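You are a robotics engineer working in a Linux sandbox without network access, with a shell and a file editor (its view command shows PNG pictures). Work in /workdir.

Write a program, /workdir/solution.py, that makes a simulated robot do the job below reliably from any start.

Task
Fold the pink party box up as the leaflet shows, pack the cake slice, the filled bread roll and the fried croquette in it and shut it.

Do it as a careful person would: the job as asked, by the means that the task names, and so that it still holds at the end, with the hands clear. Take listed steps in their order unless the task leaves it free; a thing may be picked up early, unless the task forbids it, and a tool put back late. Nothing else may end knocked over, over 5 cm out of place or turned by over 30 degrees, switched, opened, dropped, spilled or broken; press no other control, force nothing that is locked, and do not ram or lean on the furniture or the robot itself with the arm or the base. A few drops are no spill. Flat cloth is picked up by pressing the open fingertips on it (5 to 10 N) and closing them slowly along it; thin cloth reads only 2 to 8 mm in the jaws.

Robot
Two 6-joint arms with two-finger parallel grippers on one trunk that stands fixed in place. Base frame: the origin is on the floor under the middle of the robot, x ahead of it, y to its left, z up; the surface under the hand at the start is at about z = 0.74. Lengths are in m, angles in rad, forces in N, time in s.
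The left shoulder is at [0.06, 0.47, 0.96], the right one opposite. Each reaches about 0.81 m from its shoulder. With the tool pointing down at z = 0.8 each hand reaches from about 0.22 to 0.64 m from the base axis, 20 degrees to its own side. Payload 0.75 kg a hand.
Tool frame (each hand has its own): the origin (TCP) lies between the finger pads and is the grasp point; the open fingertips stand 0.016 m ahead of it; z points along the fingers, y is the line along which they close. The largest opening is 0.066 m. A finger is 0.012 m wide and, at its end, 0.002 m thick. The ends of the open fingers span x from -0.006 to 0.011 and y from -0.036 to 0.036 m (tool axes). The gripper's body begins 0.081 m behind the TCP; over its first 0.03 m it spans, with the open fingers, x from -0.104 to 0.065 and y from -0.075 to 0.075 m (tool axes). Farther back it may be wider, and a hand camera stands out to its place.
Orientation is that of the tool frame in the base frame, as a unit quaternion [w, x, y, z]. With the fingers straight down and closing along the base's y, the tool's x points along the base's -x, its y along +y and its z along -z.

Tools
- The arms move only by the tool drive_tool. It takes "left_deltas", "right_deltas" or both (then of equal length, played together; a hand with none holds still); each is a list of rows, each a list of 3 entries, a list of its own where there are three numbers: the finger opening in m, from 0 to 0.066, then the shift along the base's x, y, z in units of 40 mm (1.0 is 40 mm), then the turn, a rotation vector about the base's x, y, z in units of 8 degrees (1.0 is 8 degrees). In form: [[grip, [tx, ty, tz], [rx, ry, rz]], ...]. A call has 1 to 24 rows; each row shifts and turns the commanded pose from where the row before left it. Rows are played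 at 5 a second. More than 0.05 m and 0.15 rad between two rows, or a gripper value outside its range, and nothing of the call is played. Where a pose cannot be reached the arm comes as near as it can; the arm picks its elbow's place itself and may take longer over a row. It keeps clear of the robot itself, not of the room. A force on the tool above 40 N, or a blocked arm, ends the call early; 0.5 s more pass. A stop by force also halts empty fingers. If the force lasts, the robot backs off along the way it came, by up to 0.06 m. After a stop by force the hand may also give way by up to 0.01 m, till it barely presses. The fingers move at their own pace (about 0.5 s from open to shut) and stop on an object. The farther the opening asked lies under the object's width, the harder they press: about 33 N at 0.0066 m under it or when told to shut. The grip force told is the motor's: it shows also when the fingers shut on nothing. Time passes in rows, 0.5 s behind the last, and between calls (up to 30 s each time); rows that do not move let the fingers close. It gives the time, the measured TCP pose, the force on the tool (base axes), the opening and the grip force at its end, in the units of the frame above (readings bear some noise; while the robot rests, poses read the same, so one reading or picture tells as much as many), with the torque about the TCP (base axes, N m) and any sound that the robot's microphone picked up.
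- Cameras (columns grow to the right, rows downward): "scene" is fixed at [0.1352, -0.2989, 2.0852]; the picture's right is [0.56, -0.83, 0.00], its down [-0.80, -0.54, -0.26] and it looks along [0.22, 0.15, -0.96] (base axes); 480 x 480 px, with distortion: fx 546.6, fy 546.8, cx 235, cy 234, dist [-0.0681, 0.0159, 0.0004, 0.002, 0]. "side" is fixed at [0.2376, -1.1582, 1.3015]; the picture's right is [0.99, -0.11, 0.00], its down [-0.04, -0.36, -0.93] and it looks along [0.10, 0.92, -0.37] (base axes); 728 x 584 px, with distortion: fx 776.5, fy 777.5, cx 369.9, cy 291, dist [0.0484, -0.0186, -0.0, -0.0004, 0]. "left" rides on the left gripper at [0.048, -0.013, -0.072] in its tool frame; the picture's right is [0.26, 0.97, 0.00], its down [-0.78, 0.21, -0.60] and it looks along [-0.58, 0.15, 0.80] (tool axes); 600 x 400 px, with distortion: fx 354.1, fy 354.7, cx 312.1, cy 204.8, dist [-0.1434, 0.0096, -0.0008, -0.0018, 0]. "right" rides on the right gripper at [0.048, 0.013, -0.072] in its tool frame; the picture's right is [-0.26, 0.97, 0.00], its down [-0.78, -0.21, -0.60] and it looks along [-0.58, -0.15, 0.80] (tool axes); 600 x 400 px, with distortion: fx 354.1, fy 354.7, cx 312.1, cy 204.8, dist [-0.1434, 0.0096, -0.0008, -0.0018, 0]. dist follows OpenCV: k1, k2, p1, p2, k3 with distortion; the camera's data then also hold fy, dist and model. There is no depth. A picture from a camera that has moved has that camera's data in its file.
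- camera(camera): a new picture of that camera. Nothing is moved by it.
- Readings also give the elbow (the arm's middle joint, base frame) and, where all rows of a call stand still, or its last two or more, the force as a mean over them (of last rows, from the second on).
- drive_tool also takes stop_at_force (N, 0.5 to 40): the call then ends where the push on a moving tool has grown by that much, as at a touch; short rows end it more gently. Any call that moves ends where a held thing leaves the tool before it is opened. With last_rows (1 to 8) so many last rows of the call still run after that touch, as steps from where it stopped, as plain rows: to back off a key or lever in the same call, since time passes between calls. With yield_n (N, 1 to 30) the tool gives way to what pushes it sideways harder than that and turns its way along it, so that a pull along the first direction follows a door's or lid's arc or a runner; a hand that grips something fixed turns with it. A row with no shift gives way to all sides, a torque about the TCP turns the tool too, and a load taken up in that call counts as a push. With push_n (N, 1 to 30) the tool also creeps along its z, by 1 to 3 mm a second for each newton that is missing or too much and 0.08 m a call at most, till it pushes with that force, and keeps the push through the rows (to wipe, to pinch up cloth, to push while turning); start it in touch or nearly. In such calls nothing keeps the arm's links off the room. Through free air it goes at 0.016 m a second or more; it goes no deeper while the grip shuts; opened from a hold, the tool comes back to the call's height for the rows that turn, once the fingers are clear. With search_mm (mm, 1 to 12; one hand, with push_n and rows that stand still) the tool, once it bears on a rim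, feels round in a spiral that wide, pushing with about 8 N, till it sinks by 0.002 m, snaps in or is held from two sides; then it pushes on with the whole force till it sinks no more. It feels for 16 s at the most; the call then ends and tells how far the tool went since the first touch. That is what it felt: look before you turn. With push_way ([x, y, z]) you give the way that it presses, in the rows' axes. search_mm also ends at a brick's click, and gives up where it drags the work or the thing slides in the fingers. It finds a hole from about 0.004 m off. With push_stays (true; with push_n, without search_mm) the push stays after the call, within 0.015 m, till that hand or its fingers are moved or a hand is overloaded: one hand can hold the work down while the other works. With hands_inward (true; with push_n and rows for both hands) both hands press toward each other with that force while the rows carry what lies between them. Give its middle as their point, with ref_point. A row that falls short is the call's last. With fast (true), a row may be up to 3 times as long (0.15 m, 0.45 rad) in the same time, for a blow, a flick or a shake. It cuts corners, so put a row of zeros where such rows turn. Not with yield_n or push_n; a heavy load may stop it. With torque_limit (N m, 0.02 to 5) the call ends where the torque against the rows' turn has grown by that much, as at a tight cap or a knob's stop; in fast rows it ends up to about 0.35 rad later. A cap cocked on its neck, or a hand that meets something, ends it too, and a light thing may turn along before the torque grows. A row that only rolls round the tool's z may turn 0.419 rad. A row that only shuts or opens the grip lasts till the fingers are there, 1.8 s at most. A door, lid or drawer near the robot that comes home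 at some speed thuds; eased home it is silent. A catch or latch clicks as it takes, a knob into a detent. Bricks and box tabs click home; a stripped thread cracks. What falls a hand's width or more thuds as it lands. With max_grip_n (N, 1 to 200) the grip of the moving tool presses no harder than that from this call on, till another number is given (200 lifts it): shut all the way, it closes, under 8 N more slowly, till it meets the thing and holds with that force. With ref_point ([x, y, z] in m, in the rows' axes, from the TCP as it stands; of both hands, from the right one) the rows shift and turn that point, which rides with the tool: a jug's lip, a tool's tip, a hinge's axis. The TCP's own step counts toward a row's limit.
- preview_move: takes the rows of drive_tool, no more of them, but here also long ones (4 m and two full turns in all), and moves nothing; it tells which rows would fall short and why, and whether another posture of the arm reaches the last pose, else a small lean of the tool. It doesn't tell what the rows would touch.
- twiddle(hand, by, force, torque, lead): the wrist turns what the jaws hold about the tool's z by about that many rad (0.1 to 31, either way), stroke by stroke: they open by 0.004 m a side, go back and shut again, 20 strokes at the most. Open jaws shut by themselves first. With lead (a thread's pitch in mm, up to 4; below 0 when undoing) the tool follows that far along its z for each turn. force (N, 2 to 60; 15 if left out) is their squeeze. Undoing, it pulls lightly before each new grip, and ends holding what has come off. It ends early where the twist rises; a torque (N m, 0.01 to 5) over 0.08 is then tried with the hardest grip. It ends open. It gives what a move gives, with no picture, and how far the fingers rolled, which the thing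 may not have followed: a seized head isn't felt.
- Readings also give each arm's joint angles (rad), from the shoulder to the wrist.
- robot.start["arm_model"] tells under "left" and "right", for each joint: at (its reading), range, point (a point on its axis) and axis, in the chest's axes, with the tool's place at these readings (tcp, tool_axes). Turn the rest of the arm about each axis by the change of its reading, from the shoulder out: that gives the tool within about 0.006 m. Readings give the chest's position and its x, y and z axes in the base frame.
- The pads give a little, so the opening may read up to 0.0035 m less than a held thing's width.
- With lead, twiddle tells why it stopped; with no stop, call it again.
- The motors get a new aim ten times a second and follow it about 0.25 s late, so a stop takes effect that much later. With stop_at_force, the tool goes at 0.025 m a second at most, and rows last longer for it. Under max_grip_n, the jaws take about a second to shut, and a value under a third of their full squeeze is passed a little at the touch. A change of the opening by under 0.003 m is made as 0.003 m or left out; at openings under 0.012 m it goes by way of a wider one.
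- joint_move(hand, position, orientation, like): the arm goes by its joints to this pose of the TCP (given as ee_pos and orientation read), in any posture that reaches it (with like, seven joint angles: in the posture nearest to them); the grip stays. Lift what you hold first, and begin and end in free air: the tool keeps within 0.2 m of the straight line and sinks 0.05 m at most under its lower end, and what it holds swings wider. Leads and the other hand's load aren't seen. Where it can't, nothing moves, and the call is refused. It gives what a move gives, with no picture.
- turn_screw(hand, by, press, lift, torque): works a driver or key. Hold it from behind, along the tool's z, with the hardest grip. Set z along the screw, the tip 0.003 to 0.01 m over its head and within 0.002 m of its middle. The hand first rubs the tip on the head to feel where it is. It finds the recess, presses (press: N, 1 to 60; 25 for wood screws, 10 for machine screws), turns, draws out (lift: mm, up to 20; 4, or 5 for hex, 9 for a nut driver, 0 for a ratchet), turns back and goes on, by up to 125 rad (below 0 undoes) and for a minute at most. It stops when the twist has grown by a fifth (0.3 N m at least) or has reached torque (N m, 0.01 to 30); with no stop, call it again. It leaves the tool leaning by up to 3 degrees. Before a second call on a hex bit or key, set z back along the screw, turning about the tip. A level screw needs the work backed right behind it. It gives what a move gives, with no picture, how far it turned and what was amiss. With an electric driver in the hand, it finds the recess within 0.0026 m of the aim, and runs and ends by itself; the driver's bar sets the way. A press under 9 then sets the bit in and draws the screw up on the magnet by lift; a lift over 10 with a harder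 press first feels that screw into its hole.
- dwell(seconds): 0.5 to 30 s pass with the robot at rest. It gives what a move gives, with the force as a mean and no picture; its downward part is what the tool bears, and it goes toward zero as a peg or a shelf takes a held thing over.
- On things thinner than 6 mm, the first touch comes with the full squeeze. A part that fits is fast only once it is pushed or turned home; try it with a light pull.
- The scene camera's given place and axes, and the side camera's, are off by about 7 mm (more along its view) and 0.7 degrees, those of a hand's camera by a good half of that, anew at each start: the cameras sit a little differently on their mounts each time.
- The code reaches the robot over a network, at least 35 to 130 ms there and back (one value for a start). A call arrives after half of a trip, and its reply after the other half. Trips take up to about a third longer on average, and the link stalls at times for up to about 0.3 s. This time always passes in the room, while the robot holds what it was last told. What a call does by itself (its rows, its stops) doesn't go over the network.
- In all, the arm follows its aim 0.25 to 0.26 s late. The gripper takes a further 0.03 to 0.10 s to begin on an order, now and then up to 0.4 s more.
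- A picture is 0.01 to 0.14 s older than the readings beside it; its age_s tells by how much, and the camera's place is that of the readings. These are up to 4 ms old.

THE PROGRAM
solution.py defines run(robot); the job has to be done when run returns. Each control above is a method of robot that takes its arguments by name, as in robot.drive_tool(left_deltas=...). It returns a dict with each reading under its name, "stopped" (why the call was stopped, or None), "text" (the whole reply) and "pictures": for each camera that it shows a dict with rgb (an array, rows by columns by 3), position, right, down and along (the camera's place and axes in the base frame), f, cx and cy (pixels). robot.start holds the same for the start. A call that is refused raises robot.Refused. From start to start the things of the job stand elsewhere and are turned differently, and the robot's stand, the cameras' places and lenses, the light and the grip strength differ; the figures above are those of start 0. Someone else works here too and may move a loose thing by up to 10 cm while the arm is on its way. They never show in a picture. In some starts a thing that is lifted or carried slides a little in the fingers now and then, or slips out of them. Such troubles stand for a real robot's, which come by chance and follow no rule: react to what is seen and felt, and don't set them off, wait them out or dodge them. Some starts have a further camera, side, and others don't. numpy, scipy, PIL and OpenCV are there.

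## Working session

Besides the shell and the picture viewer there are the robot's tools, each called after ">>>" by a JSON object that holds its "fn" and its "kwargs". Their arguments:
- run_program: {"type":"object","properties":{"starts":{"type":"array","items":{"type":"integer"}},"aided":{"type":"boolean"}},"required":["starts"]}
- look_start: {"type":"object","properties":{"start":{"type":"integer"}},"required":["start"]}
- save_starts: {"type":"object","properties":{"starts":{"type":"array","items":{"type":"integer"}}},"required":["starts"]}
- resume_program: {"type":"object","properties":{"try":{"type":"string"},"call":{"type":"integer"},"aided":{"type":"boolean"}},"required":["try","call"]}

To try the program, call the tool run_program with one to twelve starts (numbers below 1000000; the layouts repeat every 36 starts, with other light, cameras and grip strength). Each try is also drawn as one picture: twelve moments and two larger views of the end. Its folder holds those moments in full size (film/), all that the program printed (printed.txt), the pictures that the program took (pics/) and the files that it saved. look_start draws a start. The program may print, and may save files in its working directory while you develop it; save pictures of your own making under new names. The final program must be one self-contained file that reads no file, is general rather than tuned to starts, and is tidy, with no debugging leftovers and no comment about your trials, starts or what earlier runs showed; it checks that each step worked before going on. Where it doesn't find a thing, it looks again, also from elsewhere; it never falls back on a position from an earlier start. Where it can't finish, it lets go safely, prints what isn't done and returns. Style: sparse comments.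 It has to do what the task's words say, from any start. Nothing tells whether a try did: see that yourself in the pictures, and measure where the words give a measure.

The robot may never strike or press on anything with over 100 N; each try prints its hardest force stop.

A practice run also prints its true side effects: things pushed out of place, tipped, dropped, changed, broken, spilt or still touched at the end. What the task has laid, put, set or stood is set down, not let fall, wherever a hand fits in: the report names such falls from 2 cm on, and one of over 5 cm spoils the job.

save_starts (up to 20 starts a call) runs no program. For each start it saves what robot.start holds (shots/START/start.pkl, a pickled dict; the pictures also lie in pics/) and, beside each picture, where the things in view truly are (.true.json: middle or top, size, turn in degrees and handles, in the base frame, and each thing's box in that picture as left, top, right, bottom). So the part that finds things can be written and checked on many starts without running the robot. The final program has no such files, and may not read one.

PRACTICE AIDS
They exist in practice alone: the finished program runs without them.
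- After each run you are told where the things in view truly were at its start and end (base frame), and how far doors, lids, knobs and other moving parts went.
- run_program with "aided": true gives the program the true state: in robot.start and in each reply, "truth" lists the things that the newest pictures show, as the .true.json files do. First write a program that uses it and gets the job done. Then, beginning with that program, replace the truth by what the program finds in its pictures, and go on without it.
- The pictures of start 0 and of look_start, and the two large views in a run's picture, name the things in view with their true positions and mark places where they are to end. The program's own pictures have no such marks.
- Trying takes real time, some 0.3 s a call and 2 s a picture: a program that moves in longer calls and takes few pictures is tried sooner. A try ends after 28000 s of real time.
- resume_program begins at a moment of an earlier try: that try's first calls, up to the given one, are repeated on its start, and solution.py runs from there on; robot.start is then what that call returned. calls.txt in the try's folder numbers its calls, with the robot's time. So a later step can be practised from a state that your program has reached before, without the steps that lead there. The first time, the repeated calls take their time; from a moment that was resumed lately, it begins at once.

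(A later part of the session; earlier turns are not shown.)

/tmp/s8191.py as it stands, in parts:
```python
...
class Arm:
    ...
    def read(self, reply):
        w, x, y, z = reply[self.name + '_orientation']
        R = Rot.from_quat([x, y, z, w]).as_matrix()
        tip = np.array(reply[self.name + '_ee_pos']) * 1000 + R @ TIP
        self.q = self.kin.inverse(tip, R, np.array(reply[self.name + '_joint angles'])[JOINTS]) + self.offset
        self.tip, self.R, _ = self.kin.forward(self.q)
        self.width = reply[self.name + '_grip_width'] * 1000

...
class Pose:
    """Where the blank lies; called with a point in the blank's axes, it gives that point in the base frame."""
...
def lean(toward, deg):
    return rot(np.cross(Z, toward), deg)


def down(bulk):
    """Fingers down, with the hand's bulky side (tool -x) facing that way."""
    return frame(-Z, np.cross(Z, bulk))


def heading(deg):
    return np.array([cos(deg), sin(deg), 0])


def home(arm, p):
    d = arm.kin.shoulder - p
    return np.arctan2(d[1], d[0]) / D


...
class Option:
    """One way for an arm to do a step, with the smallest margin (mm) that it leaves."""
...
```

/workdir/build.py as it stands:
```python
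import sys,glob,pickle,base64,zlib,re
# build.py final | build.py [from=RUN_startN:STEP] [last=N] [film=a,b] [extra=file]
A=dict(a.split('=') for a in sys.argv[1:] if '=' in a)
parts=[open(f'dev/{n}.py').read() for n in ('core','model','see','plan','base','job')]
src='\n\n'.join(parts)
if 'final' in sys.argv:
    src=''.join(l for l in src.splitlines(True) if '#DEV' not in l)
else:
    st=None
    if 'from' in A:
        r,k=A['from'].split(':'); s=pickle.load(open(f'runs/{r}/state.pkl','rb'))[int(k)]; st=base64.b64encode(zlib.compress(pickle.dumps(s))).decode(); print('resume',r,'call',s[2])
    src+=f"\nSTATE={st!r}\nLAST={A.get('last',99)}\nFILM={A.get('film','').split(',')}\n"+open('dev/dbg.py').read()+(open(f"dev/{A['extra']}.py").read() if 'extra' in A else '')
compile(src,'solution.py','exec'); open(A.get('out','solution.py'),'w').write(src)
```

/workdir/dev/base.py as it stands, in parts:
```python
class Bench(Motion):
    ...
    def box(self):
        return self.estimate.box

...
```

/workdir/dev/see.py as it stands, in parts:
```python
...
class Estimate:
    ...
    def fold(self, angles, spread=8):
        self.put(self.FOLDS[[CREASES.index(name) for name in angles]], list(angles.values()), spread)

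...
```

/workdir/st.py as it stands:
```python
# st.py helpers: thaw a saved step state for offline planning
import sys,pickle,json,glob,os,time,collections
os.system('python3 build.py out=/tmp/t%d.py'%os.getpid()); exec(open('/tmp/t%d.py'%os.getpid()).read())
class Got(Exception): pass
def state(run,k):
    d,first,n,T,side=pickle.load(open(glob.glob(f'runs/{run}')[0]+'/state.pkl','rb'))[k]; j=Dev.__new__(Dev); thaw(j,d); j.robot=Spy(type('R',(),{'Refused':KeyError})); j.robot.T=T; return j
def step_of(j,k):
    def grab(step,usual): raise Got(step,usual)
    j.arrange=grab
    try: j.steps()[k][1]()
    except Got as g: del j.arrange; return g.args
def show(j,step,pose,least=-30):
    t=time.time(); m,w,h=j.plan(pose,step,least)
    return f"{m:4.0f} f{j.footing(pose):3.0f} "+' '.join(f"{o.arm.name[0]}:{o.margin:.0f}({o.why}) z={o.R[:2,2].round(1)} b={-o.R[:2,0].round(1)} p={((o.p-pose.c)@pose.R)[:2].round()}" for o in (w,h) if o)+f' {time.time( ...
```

```bash
cd /workdir && grep -v "approach\|confirm.*|$" runs/070_start0/log.txt | cut -c1-190 | head -150
```

```text
=== step 9 lock the front wall from call 275 cpu 0
square [424.  64.  -1.] m=23 l:23(things) c=2 z=[-0.  -0.4] b=[-0.  -0.9] 0
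#277 confirm 0/31 at 424,64,-1 err [-1.4 -0.3 -0.1] | fw=42 wt=10 iw=13 ls=90 lbe=85 lfe=86 rs=79 rbe=79 rfe=79 box=425,64,-1
  #280 square_side l:e=[ 1  5 -4] F=[-4  3  2] g=2 | rs=88 rfe=84 box=426,64,-1
  #282 square_side l:e=[ 0  6 -4] F=[-5  2  2] g=30 |
  #284 square_side l:e=[4 3 0] F=[10 -7 -3] g=30 |
square [423.  64.  -1.] m=42 l:42(j7) c=0 z=[0. 0.] b=[-0. -1.] 0
  #289 square_side l:e=[ 1  2 -5] F=[ 0 -1  4] g=3 | box=425,64,-1
  #291 square_side l:e=[ 1  2 -5] F=[ 2 -1  1] g=30 |
  #293 square_side l:e=[ 1  0 -4] F=[-1 -1 -3] g=30 |
#298 inspect 648/16 at 424,64,-1 err [-1.3 -0.4 -0.4] |
plan [424.  64.  -1.] m=5 r:5(things) c=2 z=[ 0.3 -0. ] b=[-0.9  0. ] 0 l:8(things) c=8 z=[-0.1 -0.5] b=[ 0.7 -0.6] 0
  #304 press l:e=[11 -5 19] F=[-11   6  24] g=0 | box=438,60,-2
trying again: something is in the way of the fingers
  #305 let_go l:e=[6 2 2] F=[-3  1 -3] g=0 r:e=[ 2 -2 -2] F=[ 3  3 -1] g=66 | rbe=77 box=443,60,-2
  #306 let_go l:e=[ 5  3 -3] F=[ 2 -1 -3] g=0 r:e=[ 2 -3  0] F=[ 0  1 -3] g=66 |
#311 inspect 617/4 at 441,60,-2 err [-2.2 -0.2 -0.4] |
table 234.0 -552.0 foods cake [ 302. -281.] err [-1.2 -1.2] -1 t0 brea [ 495. -282.] err [-0.9 -1.1] 15 t0 croq [ 608. -286.] err [-1.4 -0.1] 1 t0
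square [441.  60.  -2.] m=17 l:17(j7) c=2 z=[-0.  -0.4] b=[0.  0.9] 0
  #319 square_side l:e=[ 5  4 -3] F=[ 8 -3  3] g=3 | fw=40 rs=89 rfe=86 box=448,59,-3
  #321 square_side l:e=[ 5  4 -3] F=[ 2 -2  0] g=30 | box=447,60,-3
  #323 square_side l:e=[8 6 2] F=[11 -8 -3] g=30 |
square [441.  60.  -2.] m=39 l:39(j7) c=0 z=[0. 0.] b=[-0. -1.] 0
  #329 square_side l:e=[ 5  4 -3] F=[-4  4  3] g=3 | box=449,60,-3
  #331 square_side l:e=[ 5  4 -3] F=[ 0 -1  0] g=30 |
  #333 square_side l:e=[ 5  3 -1] F=[-1 -1 -4] g=30 |
#338 inspect 663/3 at 448,60,-3 err [-1.3 -0.1  0.4] |
goal [358.  20.   2.] m=9
drag [358.  20.   2.] m=2 l:2(j7) c=4 z=[ 0.3 -0.2] b=[ 1. -0.] [  0 165   3] r:9(things) c=5 z=[0.2 0.3] b=[0.5 0.8] [  0 -30   3]
  #343 press l:e=[4 5 3] F=[-6  4 17] g=0 r:e=[-2  2  4] F=[-4 -4  9] g=0 | box=450,59,-3
  #344 press l:e=[0 0 0] F=[-10   3  17] g=0 r:e=[0 0 0] F=[-3 -5  9] g=0 |
  #345 drag l:e=[ 7  1 -1] F=[ 1 -2 -4] g=0 r:e=[5 0 3] F=[ 3  4 -4] g=0 | fw=36 box=375,21,2
#350 inspect 498/29 at 373,21,2 err [-1.9  0.  -0. ] |
plan [373.  21.   2.] m=9 r:12(things) c=0 z=[0. 0.] b=[-1. -0.] 0 l:9(things) c=8 z=[ 0.1 -0.6] b=[-0.7 -0.6] 0
  #356 press l:e=[ 5 -4  3] F=[-3  4  9] g=0 | ls=92 box=372,19,2
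  #357 press l:e=[ 1 -2  0] F=[-9 11 26] g=0 | box=372,18,2
  #360 roll_front r:e=[ 5  1 14] F=[ 2  4 10] g=19 | fw=90 wt=97 iw=63 lfe=90 rfe=90 box=373,18,2
  #362 roll_front r:e=[2 3 5] F=[ 6  9 -1] g=32 | iw=56
  #364 roll_front r:e=[2 1 5] F=[4 6 0] g=21 | wt=94 iw=68
  #366 roll_front r:e=[ 2 -1  6] F=[ -6 -12   6] g=20 | wt=88 iw=77
  #368 roll_front r:e=[ 3 -6  5] F=[-11 -18   9] g=9 | wt=70 iw=110 box=374,18,2
  #370 roll_front r:e=[ 3 -3 -1] F=[ 6 10 -4] g=30 |
  #372 roll_front r:e=[ 4 -4  0] F=[ 6  7 -4] g=30 |
  #374 roll_front r:e=[ 3 -5 -1] F=[6 8 0] g=9 | box=374,17,2
  #376 roll_front r:e=[ 3 -7 -1] F=[ -6 -13   2] g=8 | wt=77 iw=103
#378 !! heard: click, click
  #378 roll_front r:e=[ 3 -7  0] F=[ -9 -16   3] g=9 | wt=80 iw=101 lbe=87 box=374,17,2 t1
  #380 roll_front r:e=[ 3 -4  0] F=[ 6  9 -3] g=30 | box=374,17,2
  #382 roll_front r:e=[-1 -1  0] F=[-4 -8  0] g=0 |
  #384 roll_front r:e=[-3 -3  0] F=[-6 -8 26] g=0 | wt=94 iw=86
  #386 roll_front r:e=[ 3 -2  0] F=[-1  0 -3] g=0 |
#392 inspect 550/10 at 371,19,2 err [-1.3 -0.6  0.1] fw~87(90) wt~94(93) iw~93(86) | box=372,20,2
=== step 10 fold a wing of the lid from call 392 cpu 35
goal [ 408. -125.    2.] m=21
drag [ 408. -125.    2.] m=2 l:2(j7) c=4 z=[ 0.2 -0.3] b=[1. 0.] [  0 165   3] r:10(things) c=3 z=[0.2 0.3] b=[ 1. -0.] [ 0 15  3]
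  #397 press l:e=[-1  1  3] F=[-9  9 19] g=0 r:e=[2 0 3] F=[-3 -6  8] g=0 | box=372,19,2
  #398 press l:e=[0 0 0] F=[1 1 8] g=0 r:e=[0 0 0] F=[-6 -6 12] g=0 |
  #399 drag l:e=[4 1 0] F=[ 0 -1 -4] g=0 r:e=[4 5 4] F=[ 5  4 -3] g=0 | lbe=85 box=411,-110,3
#403 inspect 788/1 at 410,-111,3 err [-0.9 -1.  -0.3] |
plan [ 410. -111.    3.] m=18 l:18(reach) c=3 z=[-0.1 -0.6] b=[ 0.3 -0.8] 0 r:23(j7) c=3 z=[0.5 0.3] b=[ 0.8 -0.4] 0
  #408 press r:e=[6 0 4] F=[-2 -4  7] g=0 | box=411,-109,2
  #409 press r:e=[ 0  0 -1] F=[-4 -6 23] g=0 |
  #411 lift_edge l:e=[4 1 1] F=[7 2 9] g=66 |
  #412 lift_edge l:e=[-20 -15  -6] F=[ 7 -5 -3] g=66 | rlw=11
  #413 lift_edge l:e=[4 1 1] F=[-10   4   3] g=66 |
  #415 fold_over l:e=[-5 -3 -7] F=[ 3  0 11] g=16 | rlw=172
  #416 fold_over l:e=[ 3  0 -2] F=[ 0  0 -4] g=65 | rlw=101
#421 inspect 812/4 742/61 741/60 742/52 at 411,-114,3 err [-0.2 -1.2 -0.1] | box=411,-113,3
  leaves rlw=102(101)
=== step 11 fold a wing of the lid from call 421 cpu 39
plan [ 411. -114.    3.] m=10 r:16(reach) c=5 z=[0.  0.5] b=[-0.3  0.8] 0 l:10(things) c=9 z=[-0.1 -0.5] b=[ 0.1 -0.8] 0
  #427 press l:e=[ 6 -1  5] F=[-4  2  9] g=0 | box=412,-114,3
  #428 press l:e=[ 0  0 -1] F=[-7  4 24] g=0 | rlw=99
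  #430 lift_edge r:e=[ 3 -2  2] F=[-11  -4   0] g=66 | box=418,-114,3
  #431 lift_edge r:e=[ 9 -3  5] F=[-9 -4  0] g=66 | llw=47 box=422,-114,4
  #432 lift_edge r:e=[ 1 -1  2] F=[0 2 3] g=66 | llw=18
  #434 fold_over r:e=[ 9 -8 -6] F=[-7 -9 12] g=17 | llw=172 box=421,-113,4
  #435 fold_over r:e=[0 1 1] F=[ 6  7 -3] g=66 | llw=101
#440 inspect 886/4 888/5 773/58 771/57 at 420,-113,4 err [-1.  -1.5 -0. ] | box=421,-111,4
  leaves llw=88(101)
=== step 12 fold the flap of the lid from call 440 cpu 45
plan [ 420. -113.    4.] m=16 l:29(things) c=2 z=[-0.2 -0.2] b=[ 0.9 -0.3] -30 r:18(j7) c=5 z=[-0.2  0.3] b=[ 0.8 -0.4] -30
  #445 press r:e=[0 1 3] F=[2 1 9] g=0 |
  #446 press r:e=[0 0 0] F=[-2 -4 23] g=0 |
  #449 lift_edge l:e=[2 2 1] F=[-4 13  0] g=66 |
  #450 lift_edge l:e=[ 2 -2  4] F=[-1 10  1] g=66 | lf=48
  #451 lift_edge l:e=[ 1  0 -1] F=[ 1 -1  2] g=66 | lf=20
  #453 fold_over l:e=[-3 -3  0] F=[-5  5  2] g=39 | lf=119
  #454 fold_over l:e=[ 5 -2 -1] F=[ 6 -5 -2] g=66 | lf=68
#459 inspect 889/4 891/4 814/65 809/68 at 419,-115,4 err [-0.7 -0.7  0.4] | box=420,-114,4
  leaves lf=69(68)?0.66/0.53
=== step 13 pack the cake slice from call 459 cpu 54
goal [385.  10.   0.] m=12
drag [385.  10.   0.] m=5 l:5(j7) c=4 z=[ 0.2 -0.2] b=[1.  0.1] [  0 165   3] r:10(things) c=3 z=[0.2 0.3] b=[1. 0.] [ 0 15  3]
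  #464 press l:e=[3 2 3] F=[-2  2 11] g=0 r:e=[-2  0  3] F=[-4 -4 14] g=0 | box=420,-113,4
  #465 press l:e=[0 0 0] F=[-5  4 11] g=0 r:e=[0 0 0] F=[ 3  1 10] g=0 | box=420,-113,5
  #466 drag l:e=[ 3 -2  0] F=[ 3 -1 -5] g=0 r:e=[ 4 -1  0] F=[ 1  2 -4] g=0 | box=396,-7,2
#470 inspect 846/5 at 395,-7,2 err [-1.  -0.3 -0.1] |
plan [395.  -7.   2.] m=13 l:15(reach) c=0 z=[0. 0.] b=[-0.  1.] 0 r:13(things) c=0 z=[-0.   0.6] b=[1. 0.] 0
grasp cake [ 303. -281.] err [-0.2 -1.5] -0 t0
carry [437.  -8.] m=11 r:11(things) c=4 z=[-0.2 -0. ] b=[1. 0.] 0
  #473 carry r:e=[-1 -1 -2] F=[1 2 2] g=62 |
  #474 carry r:e=[ 0  0 -2] F=[2 0 2] g=62 |
  #475 carry r:e=[-2  0 -3] F=[0 0 4] g=35 |
  #477 carry r:e=[ 3 -3  0] F=[ -9 -10   1] g=35 |
  #479 carry r:e=[ 3 -3 -1] F=[-1 -1  2] g=35 |
  #480 carry r:e=[ 4 -5 -3] F=[-4 -6  1] g=49 |
  #481 carry r:e=[ 3 -2  1] F=[ -8 -11   0] g=66 |
carried cake [439. -13.] err [-0.4 -3.1] -1 t0 in box axes [43.  -6.7]
=== step 14 pack the bread roll from call 482 cpu 57
plan [395.  -8.   2.] m=13 l:15(reach) c=0 z=[0. 0.] b=[-0.  1.] 0 r:13(things) c=0 z=[-0.   0.6] b=[1. 0.] 0
grasp brea [ 498. -282.] err [ 1.8 -0.9] 15 t0
carry [353. -14.] m=9 r:9(things) c=0 z=[0. 0.] b=[-0. -1.] 0
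  #487 carry r:e=[ 0 -1 -1] F=[1 0 2] g=66 |
  #488 carry r:e=[ 1 -3 -2] F=[1 1 2] g=66 |
  #489 carry r:e=[ 0 -5 -4] F=[1 1 3] g=41 |
  #490 carry r:e=[-1 -2 -2] F=[-6 -9 -1] g=41 |
  #492 carry r:e=[ 0 -1 -1] F=[0 0 1] g=41 |
  #493 carry r:e=[ 0 -1 -3] F=[1 2 1] g=58 |
  #494 carry r:e=[ 0  0 -1] F=[ 6 10 -2] g=66 | box=395,-7,2
carried brea [352. -15.] err [ 3.6 -0.2] -78 t0 in box axes [-44.2  -5.6]
=== step 15 pack the croquette from call 495 cpu 65
plan [396.  -8.   2.] m=13 l:14(reach) c=0 z=[0. 0.] b=[-0.  1.] 0 r:13(things) c=0 z=[-0.   0.6] b=[1. 0.] 0
grasp croq [ 610. -286.] err [ 1.1 -0.2] 0 t0
carry [401.  37.] m=4 r:4(things) c=6 z=[ 0.2 -0.1] b=[-0.7  0.7] 0
  #499 carry r:e=[1 2 0] F=[-1  0  2] g=44 |
  #500 carry r:e=[ 3 -4 -1] F=[-10  -3   3] g=44 |
  #501 carry r:e=[ 4 -5 -2] F=[-9 -3  2] g=23 |
  #503 carry r:e=[-2 -1 -1] F=[ -8 -13   0] g=23 |
  #505 carry r:e=[ 0  0 -1] F=[-1 -3  2] g=23 |
  #506 carry r:e=[ 0  1 -1] F=[2 2 2] g=31 |
  #507 carry r:e=[ 6 -3 -1] F=[ -8 -14   0] g=66 |
carried croq [398.  35.] err [ 3.6 -2.2] 0 t0 in box axes [ 3.9 43.2]
=== step 16 shut the lid from call 508 cpu 66
plan [395.  -8.   2.] m=13 l:14(reach) c=0 z=[0. 0.] b=[-0.  1.] 0 r:13(things) c=0 z=[-0.   0.6] b=[1. 0.] 0
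  #514 press r:e=[ 0  3 -1] F=[-2  1  8] g=0 | box=395,-8,2
  #515 press r:e=[0 1 0] F=[-4 -3 21] g=0 |
  #517 shut_lid l:e=[-1  3 -1] F=[-3  4  2] g=36 |
  #518 shut_lid l:e=[-2  2 -1] F=[-3  5  2] g=3 | llw=96
  #520 shut_lid l:e=[-1  1  1] F=[-7 13  0] g=3 | bw=11 lid=62 lf=66 llw=91 box=398,-14,2 t15
  #521 shut_lid l:e=[ 1  4 -2] F=[ 6 -9 -2] g=30 | bw=-2 lid=30 box=398,-14,2 t14
  #522 shut_lid l:e=[-1  1 -2] F=[-5  9 -2] g=30 |
  #525 shut_lid l:e=[-2 -3  1] F=[-5  6  2] g=66 | bw=6 lid=62 box=401,-132,4 t8
  #526 shut_lid r:e=[ 7 -3 -1] F=[ 5  3 -3] g=0 | box=401,-133,4 t8
  #527 shut_lid l:e=[-1 -2  0] F=[-4  4  2] g=66 r:e=[ 0  0 -2] F=[-5 -4  0] g=0 | box=401,-140,4 t5
  #528 shut_lid r:e=[-1  4  0] F=[-5 -5  3] g=0 |
  #529 shut_lid r:e=[-1  5  0] F=[0 0 2] g=0 l:e=[-3 -1 -4] F=[-4  5  2] g=66 | box=400,-153,4
  #530 shut_lid r:e=[ 3  2 -1] F=[2 1 3] g=0 l:e=[-4  0 -5] F=[-2  3  3] g=66 | box=400,-154,4
  #531 shut_lid r:e=[ 5 -1 -3] F=[ 7  4 -3] g=0 |
  #532 shut_lid l:e=[ 1  2 -4] F=[-1  1  2] g=66 | bw=4
```

View /workdir/runs/070_start0/film.png

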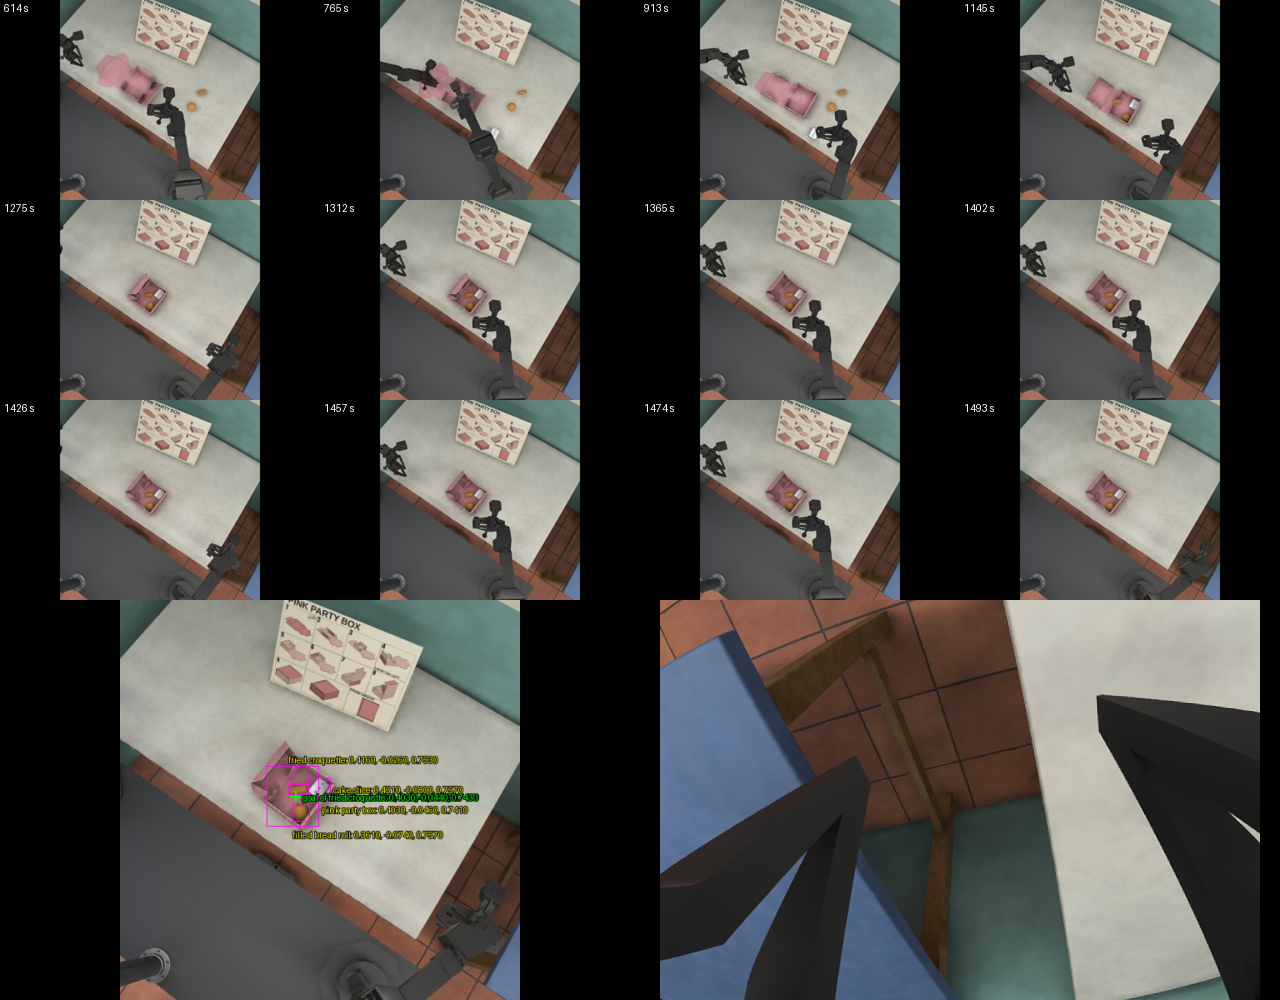

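```bash
cd /workdir && grep -n "def " dev/ops.py | tr '\n' ' '; sed -n '/def crease_back/,/^    def [a-z_]*(.*:$/p;' dev/ops.py | head -40; grep -ln "bw=6[0-9]\|bw=7[0-9]" runs/*/printed.txt runs/*/log.txt 2>/dev/null | tail -12; grep -v "approach\|confirm.*|$" runs/070_start0/log.txt | cut -c1-170 | sed -n '151,175p'
```

```text
1:def leaflet(points): 6:def plan(m, box, workers, holders, worked, states=({},), tag=''): 18:def holds(m, spots): 25:def press(m, spots, force): 30:def drag(m, box, goal): 42:def arc(hinge, out, deg, r, t=0): 47:def pushers(m, hinges, out, keys): 63:def lift_edge(m, arm, hinge, out, length, top=42, force=11): 77:def fold_flat(m, arm, hinge, out, length, R, top, hold=15): 82:    def over(a, push): 89:def fold_side(m, s, top=167, hold=30): 100:def ear_way(box, s, e, R, peak, r=45, grip=40): 117:def fold_ear(m, s, e, peak=140, hold=12): 139:def settle(m, goal): 147:def on_roll(box, x, angles, r): 153:def raise_front(m): 172:def roll_way(box, R, r=43): 183:def roll_front(m): 203:def fold_wing(m, s, top=165, hold=25): 213:def fold_flap(m, top=172, hold=25): 223:def on_lid(box, x, angles, r, inside=0): 228:def low_corner(R): 235:def shut_lid(m): 249:def shut_lid2(m): 258:    def way(path): runs/052_start0/printed.txt
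runs/054_start0/printed.txt
runs/056_start0/printed.txt
runs/057_start0/printed.txt
runs/070_start0/log.txt
  #533 shut_lid r:e=[-3 -2 -9] F=[0 0 3] g=0 |
  #534 shut_lid l:e=[1 2 0] F=[ 6 -6 -3] g=66 r:e=[ 2  1 -3] F=[ 0  0 -4] g=0 | lid=59 box=400,-154,4 t1
#538 inspect 0/469 0/493 0/427 0/468 0/637 0/624 at 394,-8,2 err [ -6.1 145.6  -2.1] bw~0(-0) lid~-0(37) | bw=-0 box=400,-154,4
#542 inspect 801/168 786/158 265/314 409/261 859/21 890/8 at 400,-157,4 err [-0.5 -2.5 -0.1] bw~8(-0) lid~26(37) | lid=37
  leaves lf=72(66)
goal None m=-7
trying again: no place is found for the next step
  #543 let_go l:e=[-2  2 -1] F=[ 5 -5  0] g=66 r:e=[ 2 -1 -1] F=[-5  1 -2] g=66 |
  #544 let_go l:e=[-1  2 -1] F=[ 5 -5  0] g=66 r:e=[ 2 -1 -2] F=[-5  2 -2] g=66 |
#548 inspect 881/4 at 400,-156,4 err [-0.4 -2.5 -0.1] lid~28(37) |
table 234.0 -552.0 foods cake [ 448. -187.] err [-0.3 -0.5] 1 t0 brea [ 357. -189.] err [ 1.1 -0. ] -85 t0 croq [412. -91.] err [-0.2  0.6] 1 t0
goal [385.  10.   0.] m=-3
drag [389.  10.   4.] m=-inf r:9(things) c=3 z=[0.2 0.3] b=[ 1. -0.] [ 0 15  3]
  #554 press r:e=[ 0 -1  4] F=[-2 -4 13] g=0 |
  #555 press r:e=[0 0 0] F=[3 2 7] g=0 |
  #557 drag r:e=[ 5 -2  2] F=[ 2  3 -3] g=0 | lid=32 box=391,-9,-2
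#561 inspect 817/7 at 391,-10,-2 err [-0.3 -0.7  0.3] |
drag [383.  10.  -2.] m=-inf l:19(things) c=5 z=[ 0.2 -0.3] b=[ 0.5 -0.8] [  0 -30   3]
  #565 press l:e=[ 4 -1  3] F=[-2  2  8] g=0 | box=391,-10,-2
  #566 press l:e=[ 1 -1  0] F=[-8 10 10] g=0 | box=392,-11,-2
  #567 drag l:e=[ 3 -3  2] F=[ 2 -1 -4] g=0 | box=389,7,-3
#571 inspect 847/6 at 388,6,-2 err [-0.7 -0.9  0.5] |
plan [388.   6.  -2.] m=-5 l:5(things) c=0 z=[0. 0.] b=[0. 1.] 0 r:13(things) c=0 z=[0.  0.6] b=[ 1. -0.] 0
  #577 press r:e=[-2  0  2] F=[-1 -2  9] g=0 |
  #578 press r:e=[0 0 0] F=[ 0 -2 18] g=0 |
```

```bash
cd /workdir && sed -n '223,271p' dev/ops.py; for r in 055 056 057; do echo == $r; cut -c1-170 runs/${r}_start0/printed.txt | head -30; done; tail -25 runs/057_start0/solution.py
```

```text
def on_lid(box, x, angles, r, inside=0):
    R, t = panel_frames(dict(zip(('back', 'lid'), angles)))['lid']
    return box(*(R @ (x, 124.6 + r, inside) + t))


def low_corner(R):
    return min((R @ (x, y, 0) for x in (-6, 6) for y in (-2, 2)), key=lambda c: c[2])


LID = ['back', 'lid', 'flap', ('wing', 1), ('wing', -1)]


def shut_lid(m):
    box = m.box(); out = box.y
    arm, other = m.left, m.right
    R2 = lean(-out, 36) @ down(box.x)
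    spot = box(0, -63, 61) - low_corner(R2) * [0, 1, 1]
    way = [at(on_lid(box, -72, a, 68, 26), lean(-out, sum(a) * 0.38) @ down(out), 0) for a in ((0, 0), (10, 4), (25, 8), (45, 12), (66, 12))]
    m.travel({other: (spot + Z * 15, R2, 0), arm: (*way[0][:2], 36)}, 90)
    press(m, {other: spot}, 16); m.pic('side')
    m.go({arm: [at(grip=0)]}, hold=5, max_grip_n=6, tag='pinch')
    m.go({arm: way}, step=15, hold=20, tag='raise'); m.pic('side')
    m.go({arm: [way[-2], at(grip=30)]}, hold=3, max_grip_n=200, tag='let go')
    m.go({arm: [at(arm.tip + way[-2][1][:, 2] * -70)]}, tag='out'); m.pic('side'); m.say('')


def shut_lid2(m):
    box = m.box(); out = box.y
    arm, other = m.left, m.right
    R = lean(out, 38) @ down(box.x)
    shift = pad(R, -out)
    under = -Z * 30 - out * 4 + shift
    x = 0
    m.travel({arm: (on_lid(box, x, (25, 0), 124) + under + out * 25, R, OPEN)}, 210)
    m.go({arm: [at(on_lid(box, x, a, 124) + under, push=-out * 1.5) for a in ((25, 5), (45, 5), (62, 10))]}, tag='up'); m.pic('side')
    def way(path):
        return [at(on_lid(box, x, a, 50 / sin(max(a[1], 58))) + arc(0, out, sum(a), 0, 1.5) + shift, push=arc(0, out, sum(a), 0, -1.5)) for a in path]
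    m.go({arm: way(((70, 10), (85, 14), (90, 25)))}, tag='25'); m.pic('side')
    m.go({arm: way(((90, 40), (90, 53)))}, tag='53'); m.pic('side')
    m.go({other: [at(other.tip), at(other.tip + Z * 5 - out * 2, step=3), at(box(0, -105, 80))]}, tag='off'); m.pic('side')
    m.go({arm: way(((90, 61),)), other: [at(box(0, -105, 125)), at(box(0, -70, 135))]}, tag='61'); m.pic('side')
    for p, a in (((-60, 105), 61), ((-48, 92), 61), ((-50, 76), 72)):
        m.go({other: [at(box(0, *p) - out * 3, push=out * 2, step=8)], arm: way([(90, a)])}, tag=f'tuck{p}'); m.pic('side')
    m.go({other: [at(box(0, -100, 92))]}, tag='off'); m.pic('side')
    for path in (((90, 80),), ((90, 90),)):
        m.go({arm: way(path)}, tag=f'{path[-1]}'); m.pic('side')
    m.go({arm: [at(push=-Z * 8)]}, hold=20, tag='home'); m.pic('side')
    m.go({arm: [at(arm.tip + Z * 90 + out * 10, step=10)]}, tag='up'); m.pic('side'); m.say('')
    m.go({arm: [at()]}, hold=22, tag='wait'); m.pic('scene'); m.say('')
== 055
plan lid left -1 m=30(wrist) right (210, 32, 210) m=6(things) apart=19
#224 !! right hand out of reach, approached as far as the arm can: row 2 (row 2: the arm would meet the robot's body; short by 0.003 m and 0.0 rad)
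stopped in press
== 056
#224 press r: e=[ 0 -1  0] F=[-5  0 18] g=0 | fw=90 iw=85 lbe=86 llw=101 ls=90 lf=70 rbe=84 rs=90 wt=94 box=384,7,0 t1
#226 pinch l: e=[-2 -1 -1] F=[ 1 -1  1] g=11 | llw=91 box=384,7,0 t1
#228 raise l: e=[-2  0 -1] F=[-4  7  0] g=2 | bw=70 lbe=88 lid=2 rlw=101 box=385,6,0 t1
#230 let go l: e=[ 1  2 -3] F=[ 5 -9 -2] g=30 | bw=26 lbe=86 lid=-1 box=385,6,0
#231 out l: e=[-3 -1 -1] F=[-3  7 -1] g=30 r: e=[1 1 0] F=[-5 -6  3] g=0 |  box=386,11,0
#232  |  box=386,11,0
#235 up l: e=[-1 -1  0] F=[ 0  1 -4] g=66 | bw=62 lid=5 rbe=88 box=387,12,1 t2
#237 25 l: e=[2 0 2] F=[-5  6  2] g=66 | bw=90 lbe=90 lid=8 rbe=90 box=388,19,1 t17
#239 61 l: e=[18 15  2] F=[-5 18  9] g=65 | lbe=97 lid=33 lf=50 rbe=97 box=403,2,-2 t7
#241 off r: e=[ 0  2 -1] F=[-6 -6  0] g=0 | bw=57 lbe=88 lid=14 lf=57 rbe=88 box=400,-92,5
#243 tuck(-60, 105) r: e=[-1  2  2] F=[2 1 3] g=0 l: e=[ 0 -2 -1] F=[-4  4  2] g=66 |  box=400,-93,5
#245 tuck(-48, 92) r: e=[-2  3  2] F=[-5 -5  1] g=0 l: e=[ 0 -2 -1] F=[-3  4  2] g=66 |  box=400,-93,5
#247 tuck(-50, 76) r: e=[1 1 2] F=[1 2 3] g=0 l: e=[ 1 -3  2] F=[-2  2  3] g=66 |  box=400,-93,5
#249 off r: e=[ 5 -4  0] F=[ 7  6 -2] g=0 |  box=400,-94,5
#251 (90, 80) l: e=[ 1 -2  2] F=[-2  2  3] g=66 | bw=54 box=400,-94,5
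#253 (90, 90) l: e=[ 0 -1  1] F=[-5  4  4] g=66 | bw=50 box=400,-104,5
#255 home l: e=[ -4   4 -11] F=[ 0 -1  3] g=66 | bw=43 box=399,-123,5
#257 up l: e=[4 1 1] F=[ 4 -5 -4] g=66 | bw=47 lid=13 lf=61 box=400,-124,4
#258  |  box=400,-124,4
#259 wait l: e=[4 2 2] F=[ 4 -3 -4] g=66 |  box=400,-124,4
#260  |  box=400,-124,4
== 057
#224 press r: e=[0 0 0] F=[-5  0 19] g=0 | fw=90 iw=85 lbe=86 llw=101 ls=90 lf=70 rbe=84 rs=90 wt=94 box=384,7,0
#226 pinch l: e=[-1  0 -2] F=[ 2 -1  1] g=11 | llw=91 box=384,7,0
#228 raise l: e=[-2  1 -2] F=[-6 11  0] g=2 | bw=70 lbe=88 rlw=101 box=385,7,0 t1
#230 let go l: e=[ 1  3 -3] F=[ 5 -9 -2] g=30 | bw=26 lbe=86 box=385,6,0
#231 out l: e=[ 0  0 -2] F=[-4  8  0] g=30 |  box=385,6,0
#232  |  box=385,6,0
#235 up l: e=[-4 -3  0] F=[ 0  1 -5] g=66 | bw=65 lbe=88 lid=6 box=386,5,-1
#237 25 l: e=[-1  1  1] F=[-5  7  2] g=66 | bw=90 lbe=90 lid=20 rbe=90 box=386,5,-1
#239 53 l: e=[ 1 -1  1] F=[-4  6  4] g=66 | lid=46 box=386,5,-1
#241 off r: e=[ 4 -2  1] F=[ 4  4 -3] g=0 |  box=386,2,-1
#243 61 l: e=[ 0 -4  3] F=[-4  5  4] g=66 r: e=[-1  1  0] F=[-5 -5  0] g=0 | lid=52 box=386,1,-1
#245 tuck(-60, 105) r: e=[-1  2  1] F=[-5 -5  4] g=0 l: e=[-1 -4  2] F=[-4  4  2] g=66 | lid=56 lf=87 box=385,5,-1
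#247 tuck(-48, 92) r: e=[1 1 2] F=[-6 -6  3] g=0 l: e=[-1 -4  2] F=[-3  4  3] g=66 | lf=113 box=385,5,-1
#249 tuck(-50, 76) r: e=[2 0 0] F=[1 1 2] g=0 l: e=[ 0 -4  5] F=[-3  4  6] g=66 | lid=62 lf=115 box=385,4,-1
#251 off r: e=[ 6 -1 -1] F=[ 5  5 -3] g=0 | lf=71 box=385,4,-1
#253 (90, 80) l: e=[ 0 -4  4] F=[-4  4  5] g=66 | lid=70 box=385,4,-1
#255 (90, 90) l: e=[ 0 -4  5] F=[-3  3  6] g=66 | lid=78 lf=69 box=385,3,-1
#257 home l: e=[ 0 -2  0] F=[ 4 -2  8] g=66 | bw=87 lid=87 lf=41 box=385,2,-1
#259 up l: e=[1 1 1] F=[-1  0 -5] g=66 | bw=59 lbe=88 lid=54 lf=57 rbe=88 box=384,-21,0
#260  |  box=384,-21,0
#261 wait l: e=[2 1 4] F=[ 1  0 -4] g=66 |  box=384,-21,0
#262  |  box=384,-21,0
    box = m.box(); out = box.y
    arm, other = m.left, m.right
    R = lean(out, 38) @ down(box.x)
    shift = pad(R, -out)
    under = -Z * 30 - out * 4 + shift
    x = 0
    m.travel({arm: (on_lid(box, x, (25, 0), 124) + under + out * 25, R, OPEN)}, 210)
    m.go({arm: [at(on_lid(box, x, a, 124) + under, push=-out * 1.5) for a in ((25, 5), (45, 5), (62, 10))]}, tag='up'); m.pic('side')
    def way(path):
        return [at(on_lid(box, x, a, 50 / sin(max(a[1], 58))) + arc(0, out, sum(a), 0, 1.5) + shift, push=arc(0, out, sum(a), 0, -1.5)) for a in path]
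    m.go({arm: way(((70, 10), (85, 14), (90, 25)))}, tag='25'); m.pic('side')
    m.go({arm: way(((90, 40), (90, 53)))}, tag='53'); m.pic('side')
    m.go({other: [at(other.tip), at(other.tip + Z * 5 - out * 2, step=3), at(box(0, -105, 80))]}, tag='off'); m.pic('side')
    m.go({arm: way(((90, 61),)), other: [at(box(0, -105, 125)), at(box(0, -70, 135))]}, tag='61'); m.pic('side')
    for p, a in (((-60, 105), 61), ((-48, 92), 61), ((-50, 76), 72)):
        m.go({other: [at(box(0, *p) - out * 3, push=out * 2, step=8)], arm: way([(90, a)])}, tag=f'tuck{p}'); m.pic('side')
    m.go({other: [at(box(0, -100, 92))]}, tag='off'); m.pic('side')
    for path in (((90, 80),), ((90, 90),)):
        m.go({arm: way(path)}, tag=f'{path[-1]}'); m.pic('side')
    m.go({arm: [at(push=-Z * 8)]}, hold=20, tag='home'); m.pic('side')
    m.go({arm: [at(arm.tip + Z * 90 + out * 10, step=10)]}, tag='up'); m.pic('side'); m.say('')
    m.go({arm: [at()]}, hold=22, tag='wait'); m.pic('scene'); m.say('')
def job(m):
    m.pic('side')
    shut_lid(m); shut_lid2(m)
```

```bash
cd /workdir && for r in 058 059 060 061 062; do ls -d runs/${r}_*; done; for r in 058 ; do echo == $r; cut -c1-170 runs/${r}_start0/printed.txt | head -30; done; grep -l "lid=9[0-9]\|lid=8[89]" runs/*/printed.txt runs/*/log.txt
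```

```text
runs/058_start0
runs/059_start0
runs/059_start27
runs/059_start3
runs/060_start0
runs/061_start0
runs/062_start0
== 058
#250 tuck(-49, 82) r: e=[1 1 0] F=[1 0 3] g=0 l: e=[ 0 -2  3] F=[-4  5  6] g=66 | bw=90 fw=90 iw=85 lbe=90 llw=92 lid=61 lf=116 rbe=90 rlw=101 rs=90 wt=94 box=385,4,-1
#252 tuck(-51, 71) r: e=[ 3 -1  0] F=[ 1 -1  2] g=0 l: e=[ 1 -2  4] F=[-1  1  7] g=66 | lid=69 lf=113 box=386,3,-1
#254 off r: e=[ 5 -2 -2] F=[ 6  5 -3] g=0 | lid=72 lf=100 box=386,4,-1
#256 (90, 83) l: e=[ 1 -1  1] F=[-1  0  4] g=66 | bw=87 lid=82 lf=94 box=386,4,-1
#258 (90, 90) l: e=[ 0 -1  0] F=[-1 -1  4] g=66 | lid=90 lf=89 box=386,4,-1
#260 home r: e=[-3  1 -4] F=[-1 -1 12] g=0 | ls=90 lid=95 lf=85 box=386,4,-1
#262 up l: e=[1 2 2] F=[-1  0 -5] g=66 r: e=[-1  1  1] F=[ 0 -1 -5] g=0 |  box=386,4,-1
#263  |  box=386,4,-1
#264 wait l: e=[2 2 4] F=[ 0  0 -3] g=66 |  box=386,4,-1
#265  |  box=386,4,-1
#270 wait l: e=[5 2 8] F=[ 1 -2 -2] g=66 |  box=386,4,-1
#271  |  box=386,4,-1
runs/052_start0/printed.txt
runs/053_start0/printed.txt
runs/058_start0/printed.txt
runs/070_start0/log.txt
```

```bash
cd /workdir && head -3 runs/070_start0/calls.txt; tail -1 runs/070_start0/calls.txt; cat > /tmp/q1.py <<'E'
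exec(open('st.py').read())
j=state('070_start0',9); j.estimate.fold({('side',1):90,('side',-1):90,('ear',1,-1):87,('ear',1,1):87,('ear',-1,1):87},1)
j.square_side=lambda s:None; j.inspect=lambda *a:None
step,usual=step_of(j,9)
def holds(spots,graze,leans):
    return [Option(a, [(p, lean(heading(home(a, p) + way), deg) @ down(heading(home(a, p) + bulk)), 0)], cost + deg / 10, line=line, graze=graze, margin=p[0] - j.table.near)
            for a in [j.left] for line, p, cost in spots for way, deg in [(0, 10)] + [(way, deg) for way in (-60, -30, 0, 30, 60) for deg in leans] for bulk in (50, 95, 140, 180, 220, 265, 310)]
for name,ys,xs,leans in (('old',(20,35,50),(-30,0,30),(22,34)),('new',(-10,5,20),(-30,0,30),(22,34)),('40',(-25,-10,5,20),(-30,0,30),(25,42))):
    def st(box):
        w,_,a,b=step(box); return w,holds([(0,box(x,y,3),abs(x)/10) for x in xs for y in ys],4,leans),a,b
    for P in (Pose(424,64,-1),Pose(385,20,2),Pose(400,40,10)): print(name,show(j,st,P))
E
export OMP_NUM_THREADS=1; python3 /tmp/q1.py
```

```text
1 4.2 s drive_tool
2 4.3 s camera
3 9.3 s drive_tool
727 1492.6 s camera
old    1 f140 r:3(things) z=[ 0.3 -0. ] b=[-0.9  0. ] p=[  -0. -218.] l:1(things) z=[-0.1 -0.5] b=[ 0.7 -0.6] p=[ 0. 50.] 2.4s
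old    2 f127 r:8(things) z=[0. 0.] b=[-1. -0.] p=[   0. -218.] l:2(things) z=[ 0.1 -0.6] b=[-0.7 -0.6] p=[-0. 50.] 2.3s
old    1 f135 r:4(things) z=[0.2 0. ] b=[-1.  -0.2] p=[   0. -218.] l:1(things) z=[ 0.1 -0.5] b=[-0.7 -0.6] p=[ 0. 50.] 2.4s
new    3 f140 r:3(things) z=[ 0.3 -0. ] b=[-0.9  0. ] p=[  -0. -218.] l:4(things) z=[-0.2 -0.5] b=[0.1 0.8] p=[ 30. -10.] 3.8s
new   -9 f127 r:8(things) z=[0. 0.] b=[-1. -0.] p=[   0. -218.] l:-9(j7) z=[ 0.3 -0.5] b=[-0.9  0. ] p=[-30.  20.] 10.5s
new   -5 f135 r:3(things) z=[0.3 0.1] b=[-0.9 -0.2] p=[   0. -218.] l:-5(things) z=[-0.2 -0.5] b=[-1.  0.] p=[30.  5.] 8.7s
40   -1 f140 r:3(things) z=[ 0.3 -0. ] b=[-0.9  0. ] p=[  -0. -218.] l:-1(things) z=[-0.2 -0.6] b=[ 1.  -0.1] p=[30. 20.] 4.5s
40   -2 f127 r:8(things) z=[0. 0.] b=[-1. -0.] p=[   0. -218.] l:-2(things) z=[-0.3 -0.6] b=[0.8 0.3] p=[-0. 20.] 4.9s
40   -2 f135 r:4(things) z=[0.2 0. ] b=[-1.  -0.2] p=[   0. -218.] l:-2(things) z=[-0.2 -0.6] b=[0.8 0.4] p=[-0. 20.] 4.3s
```

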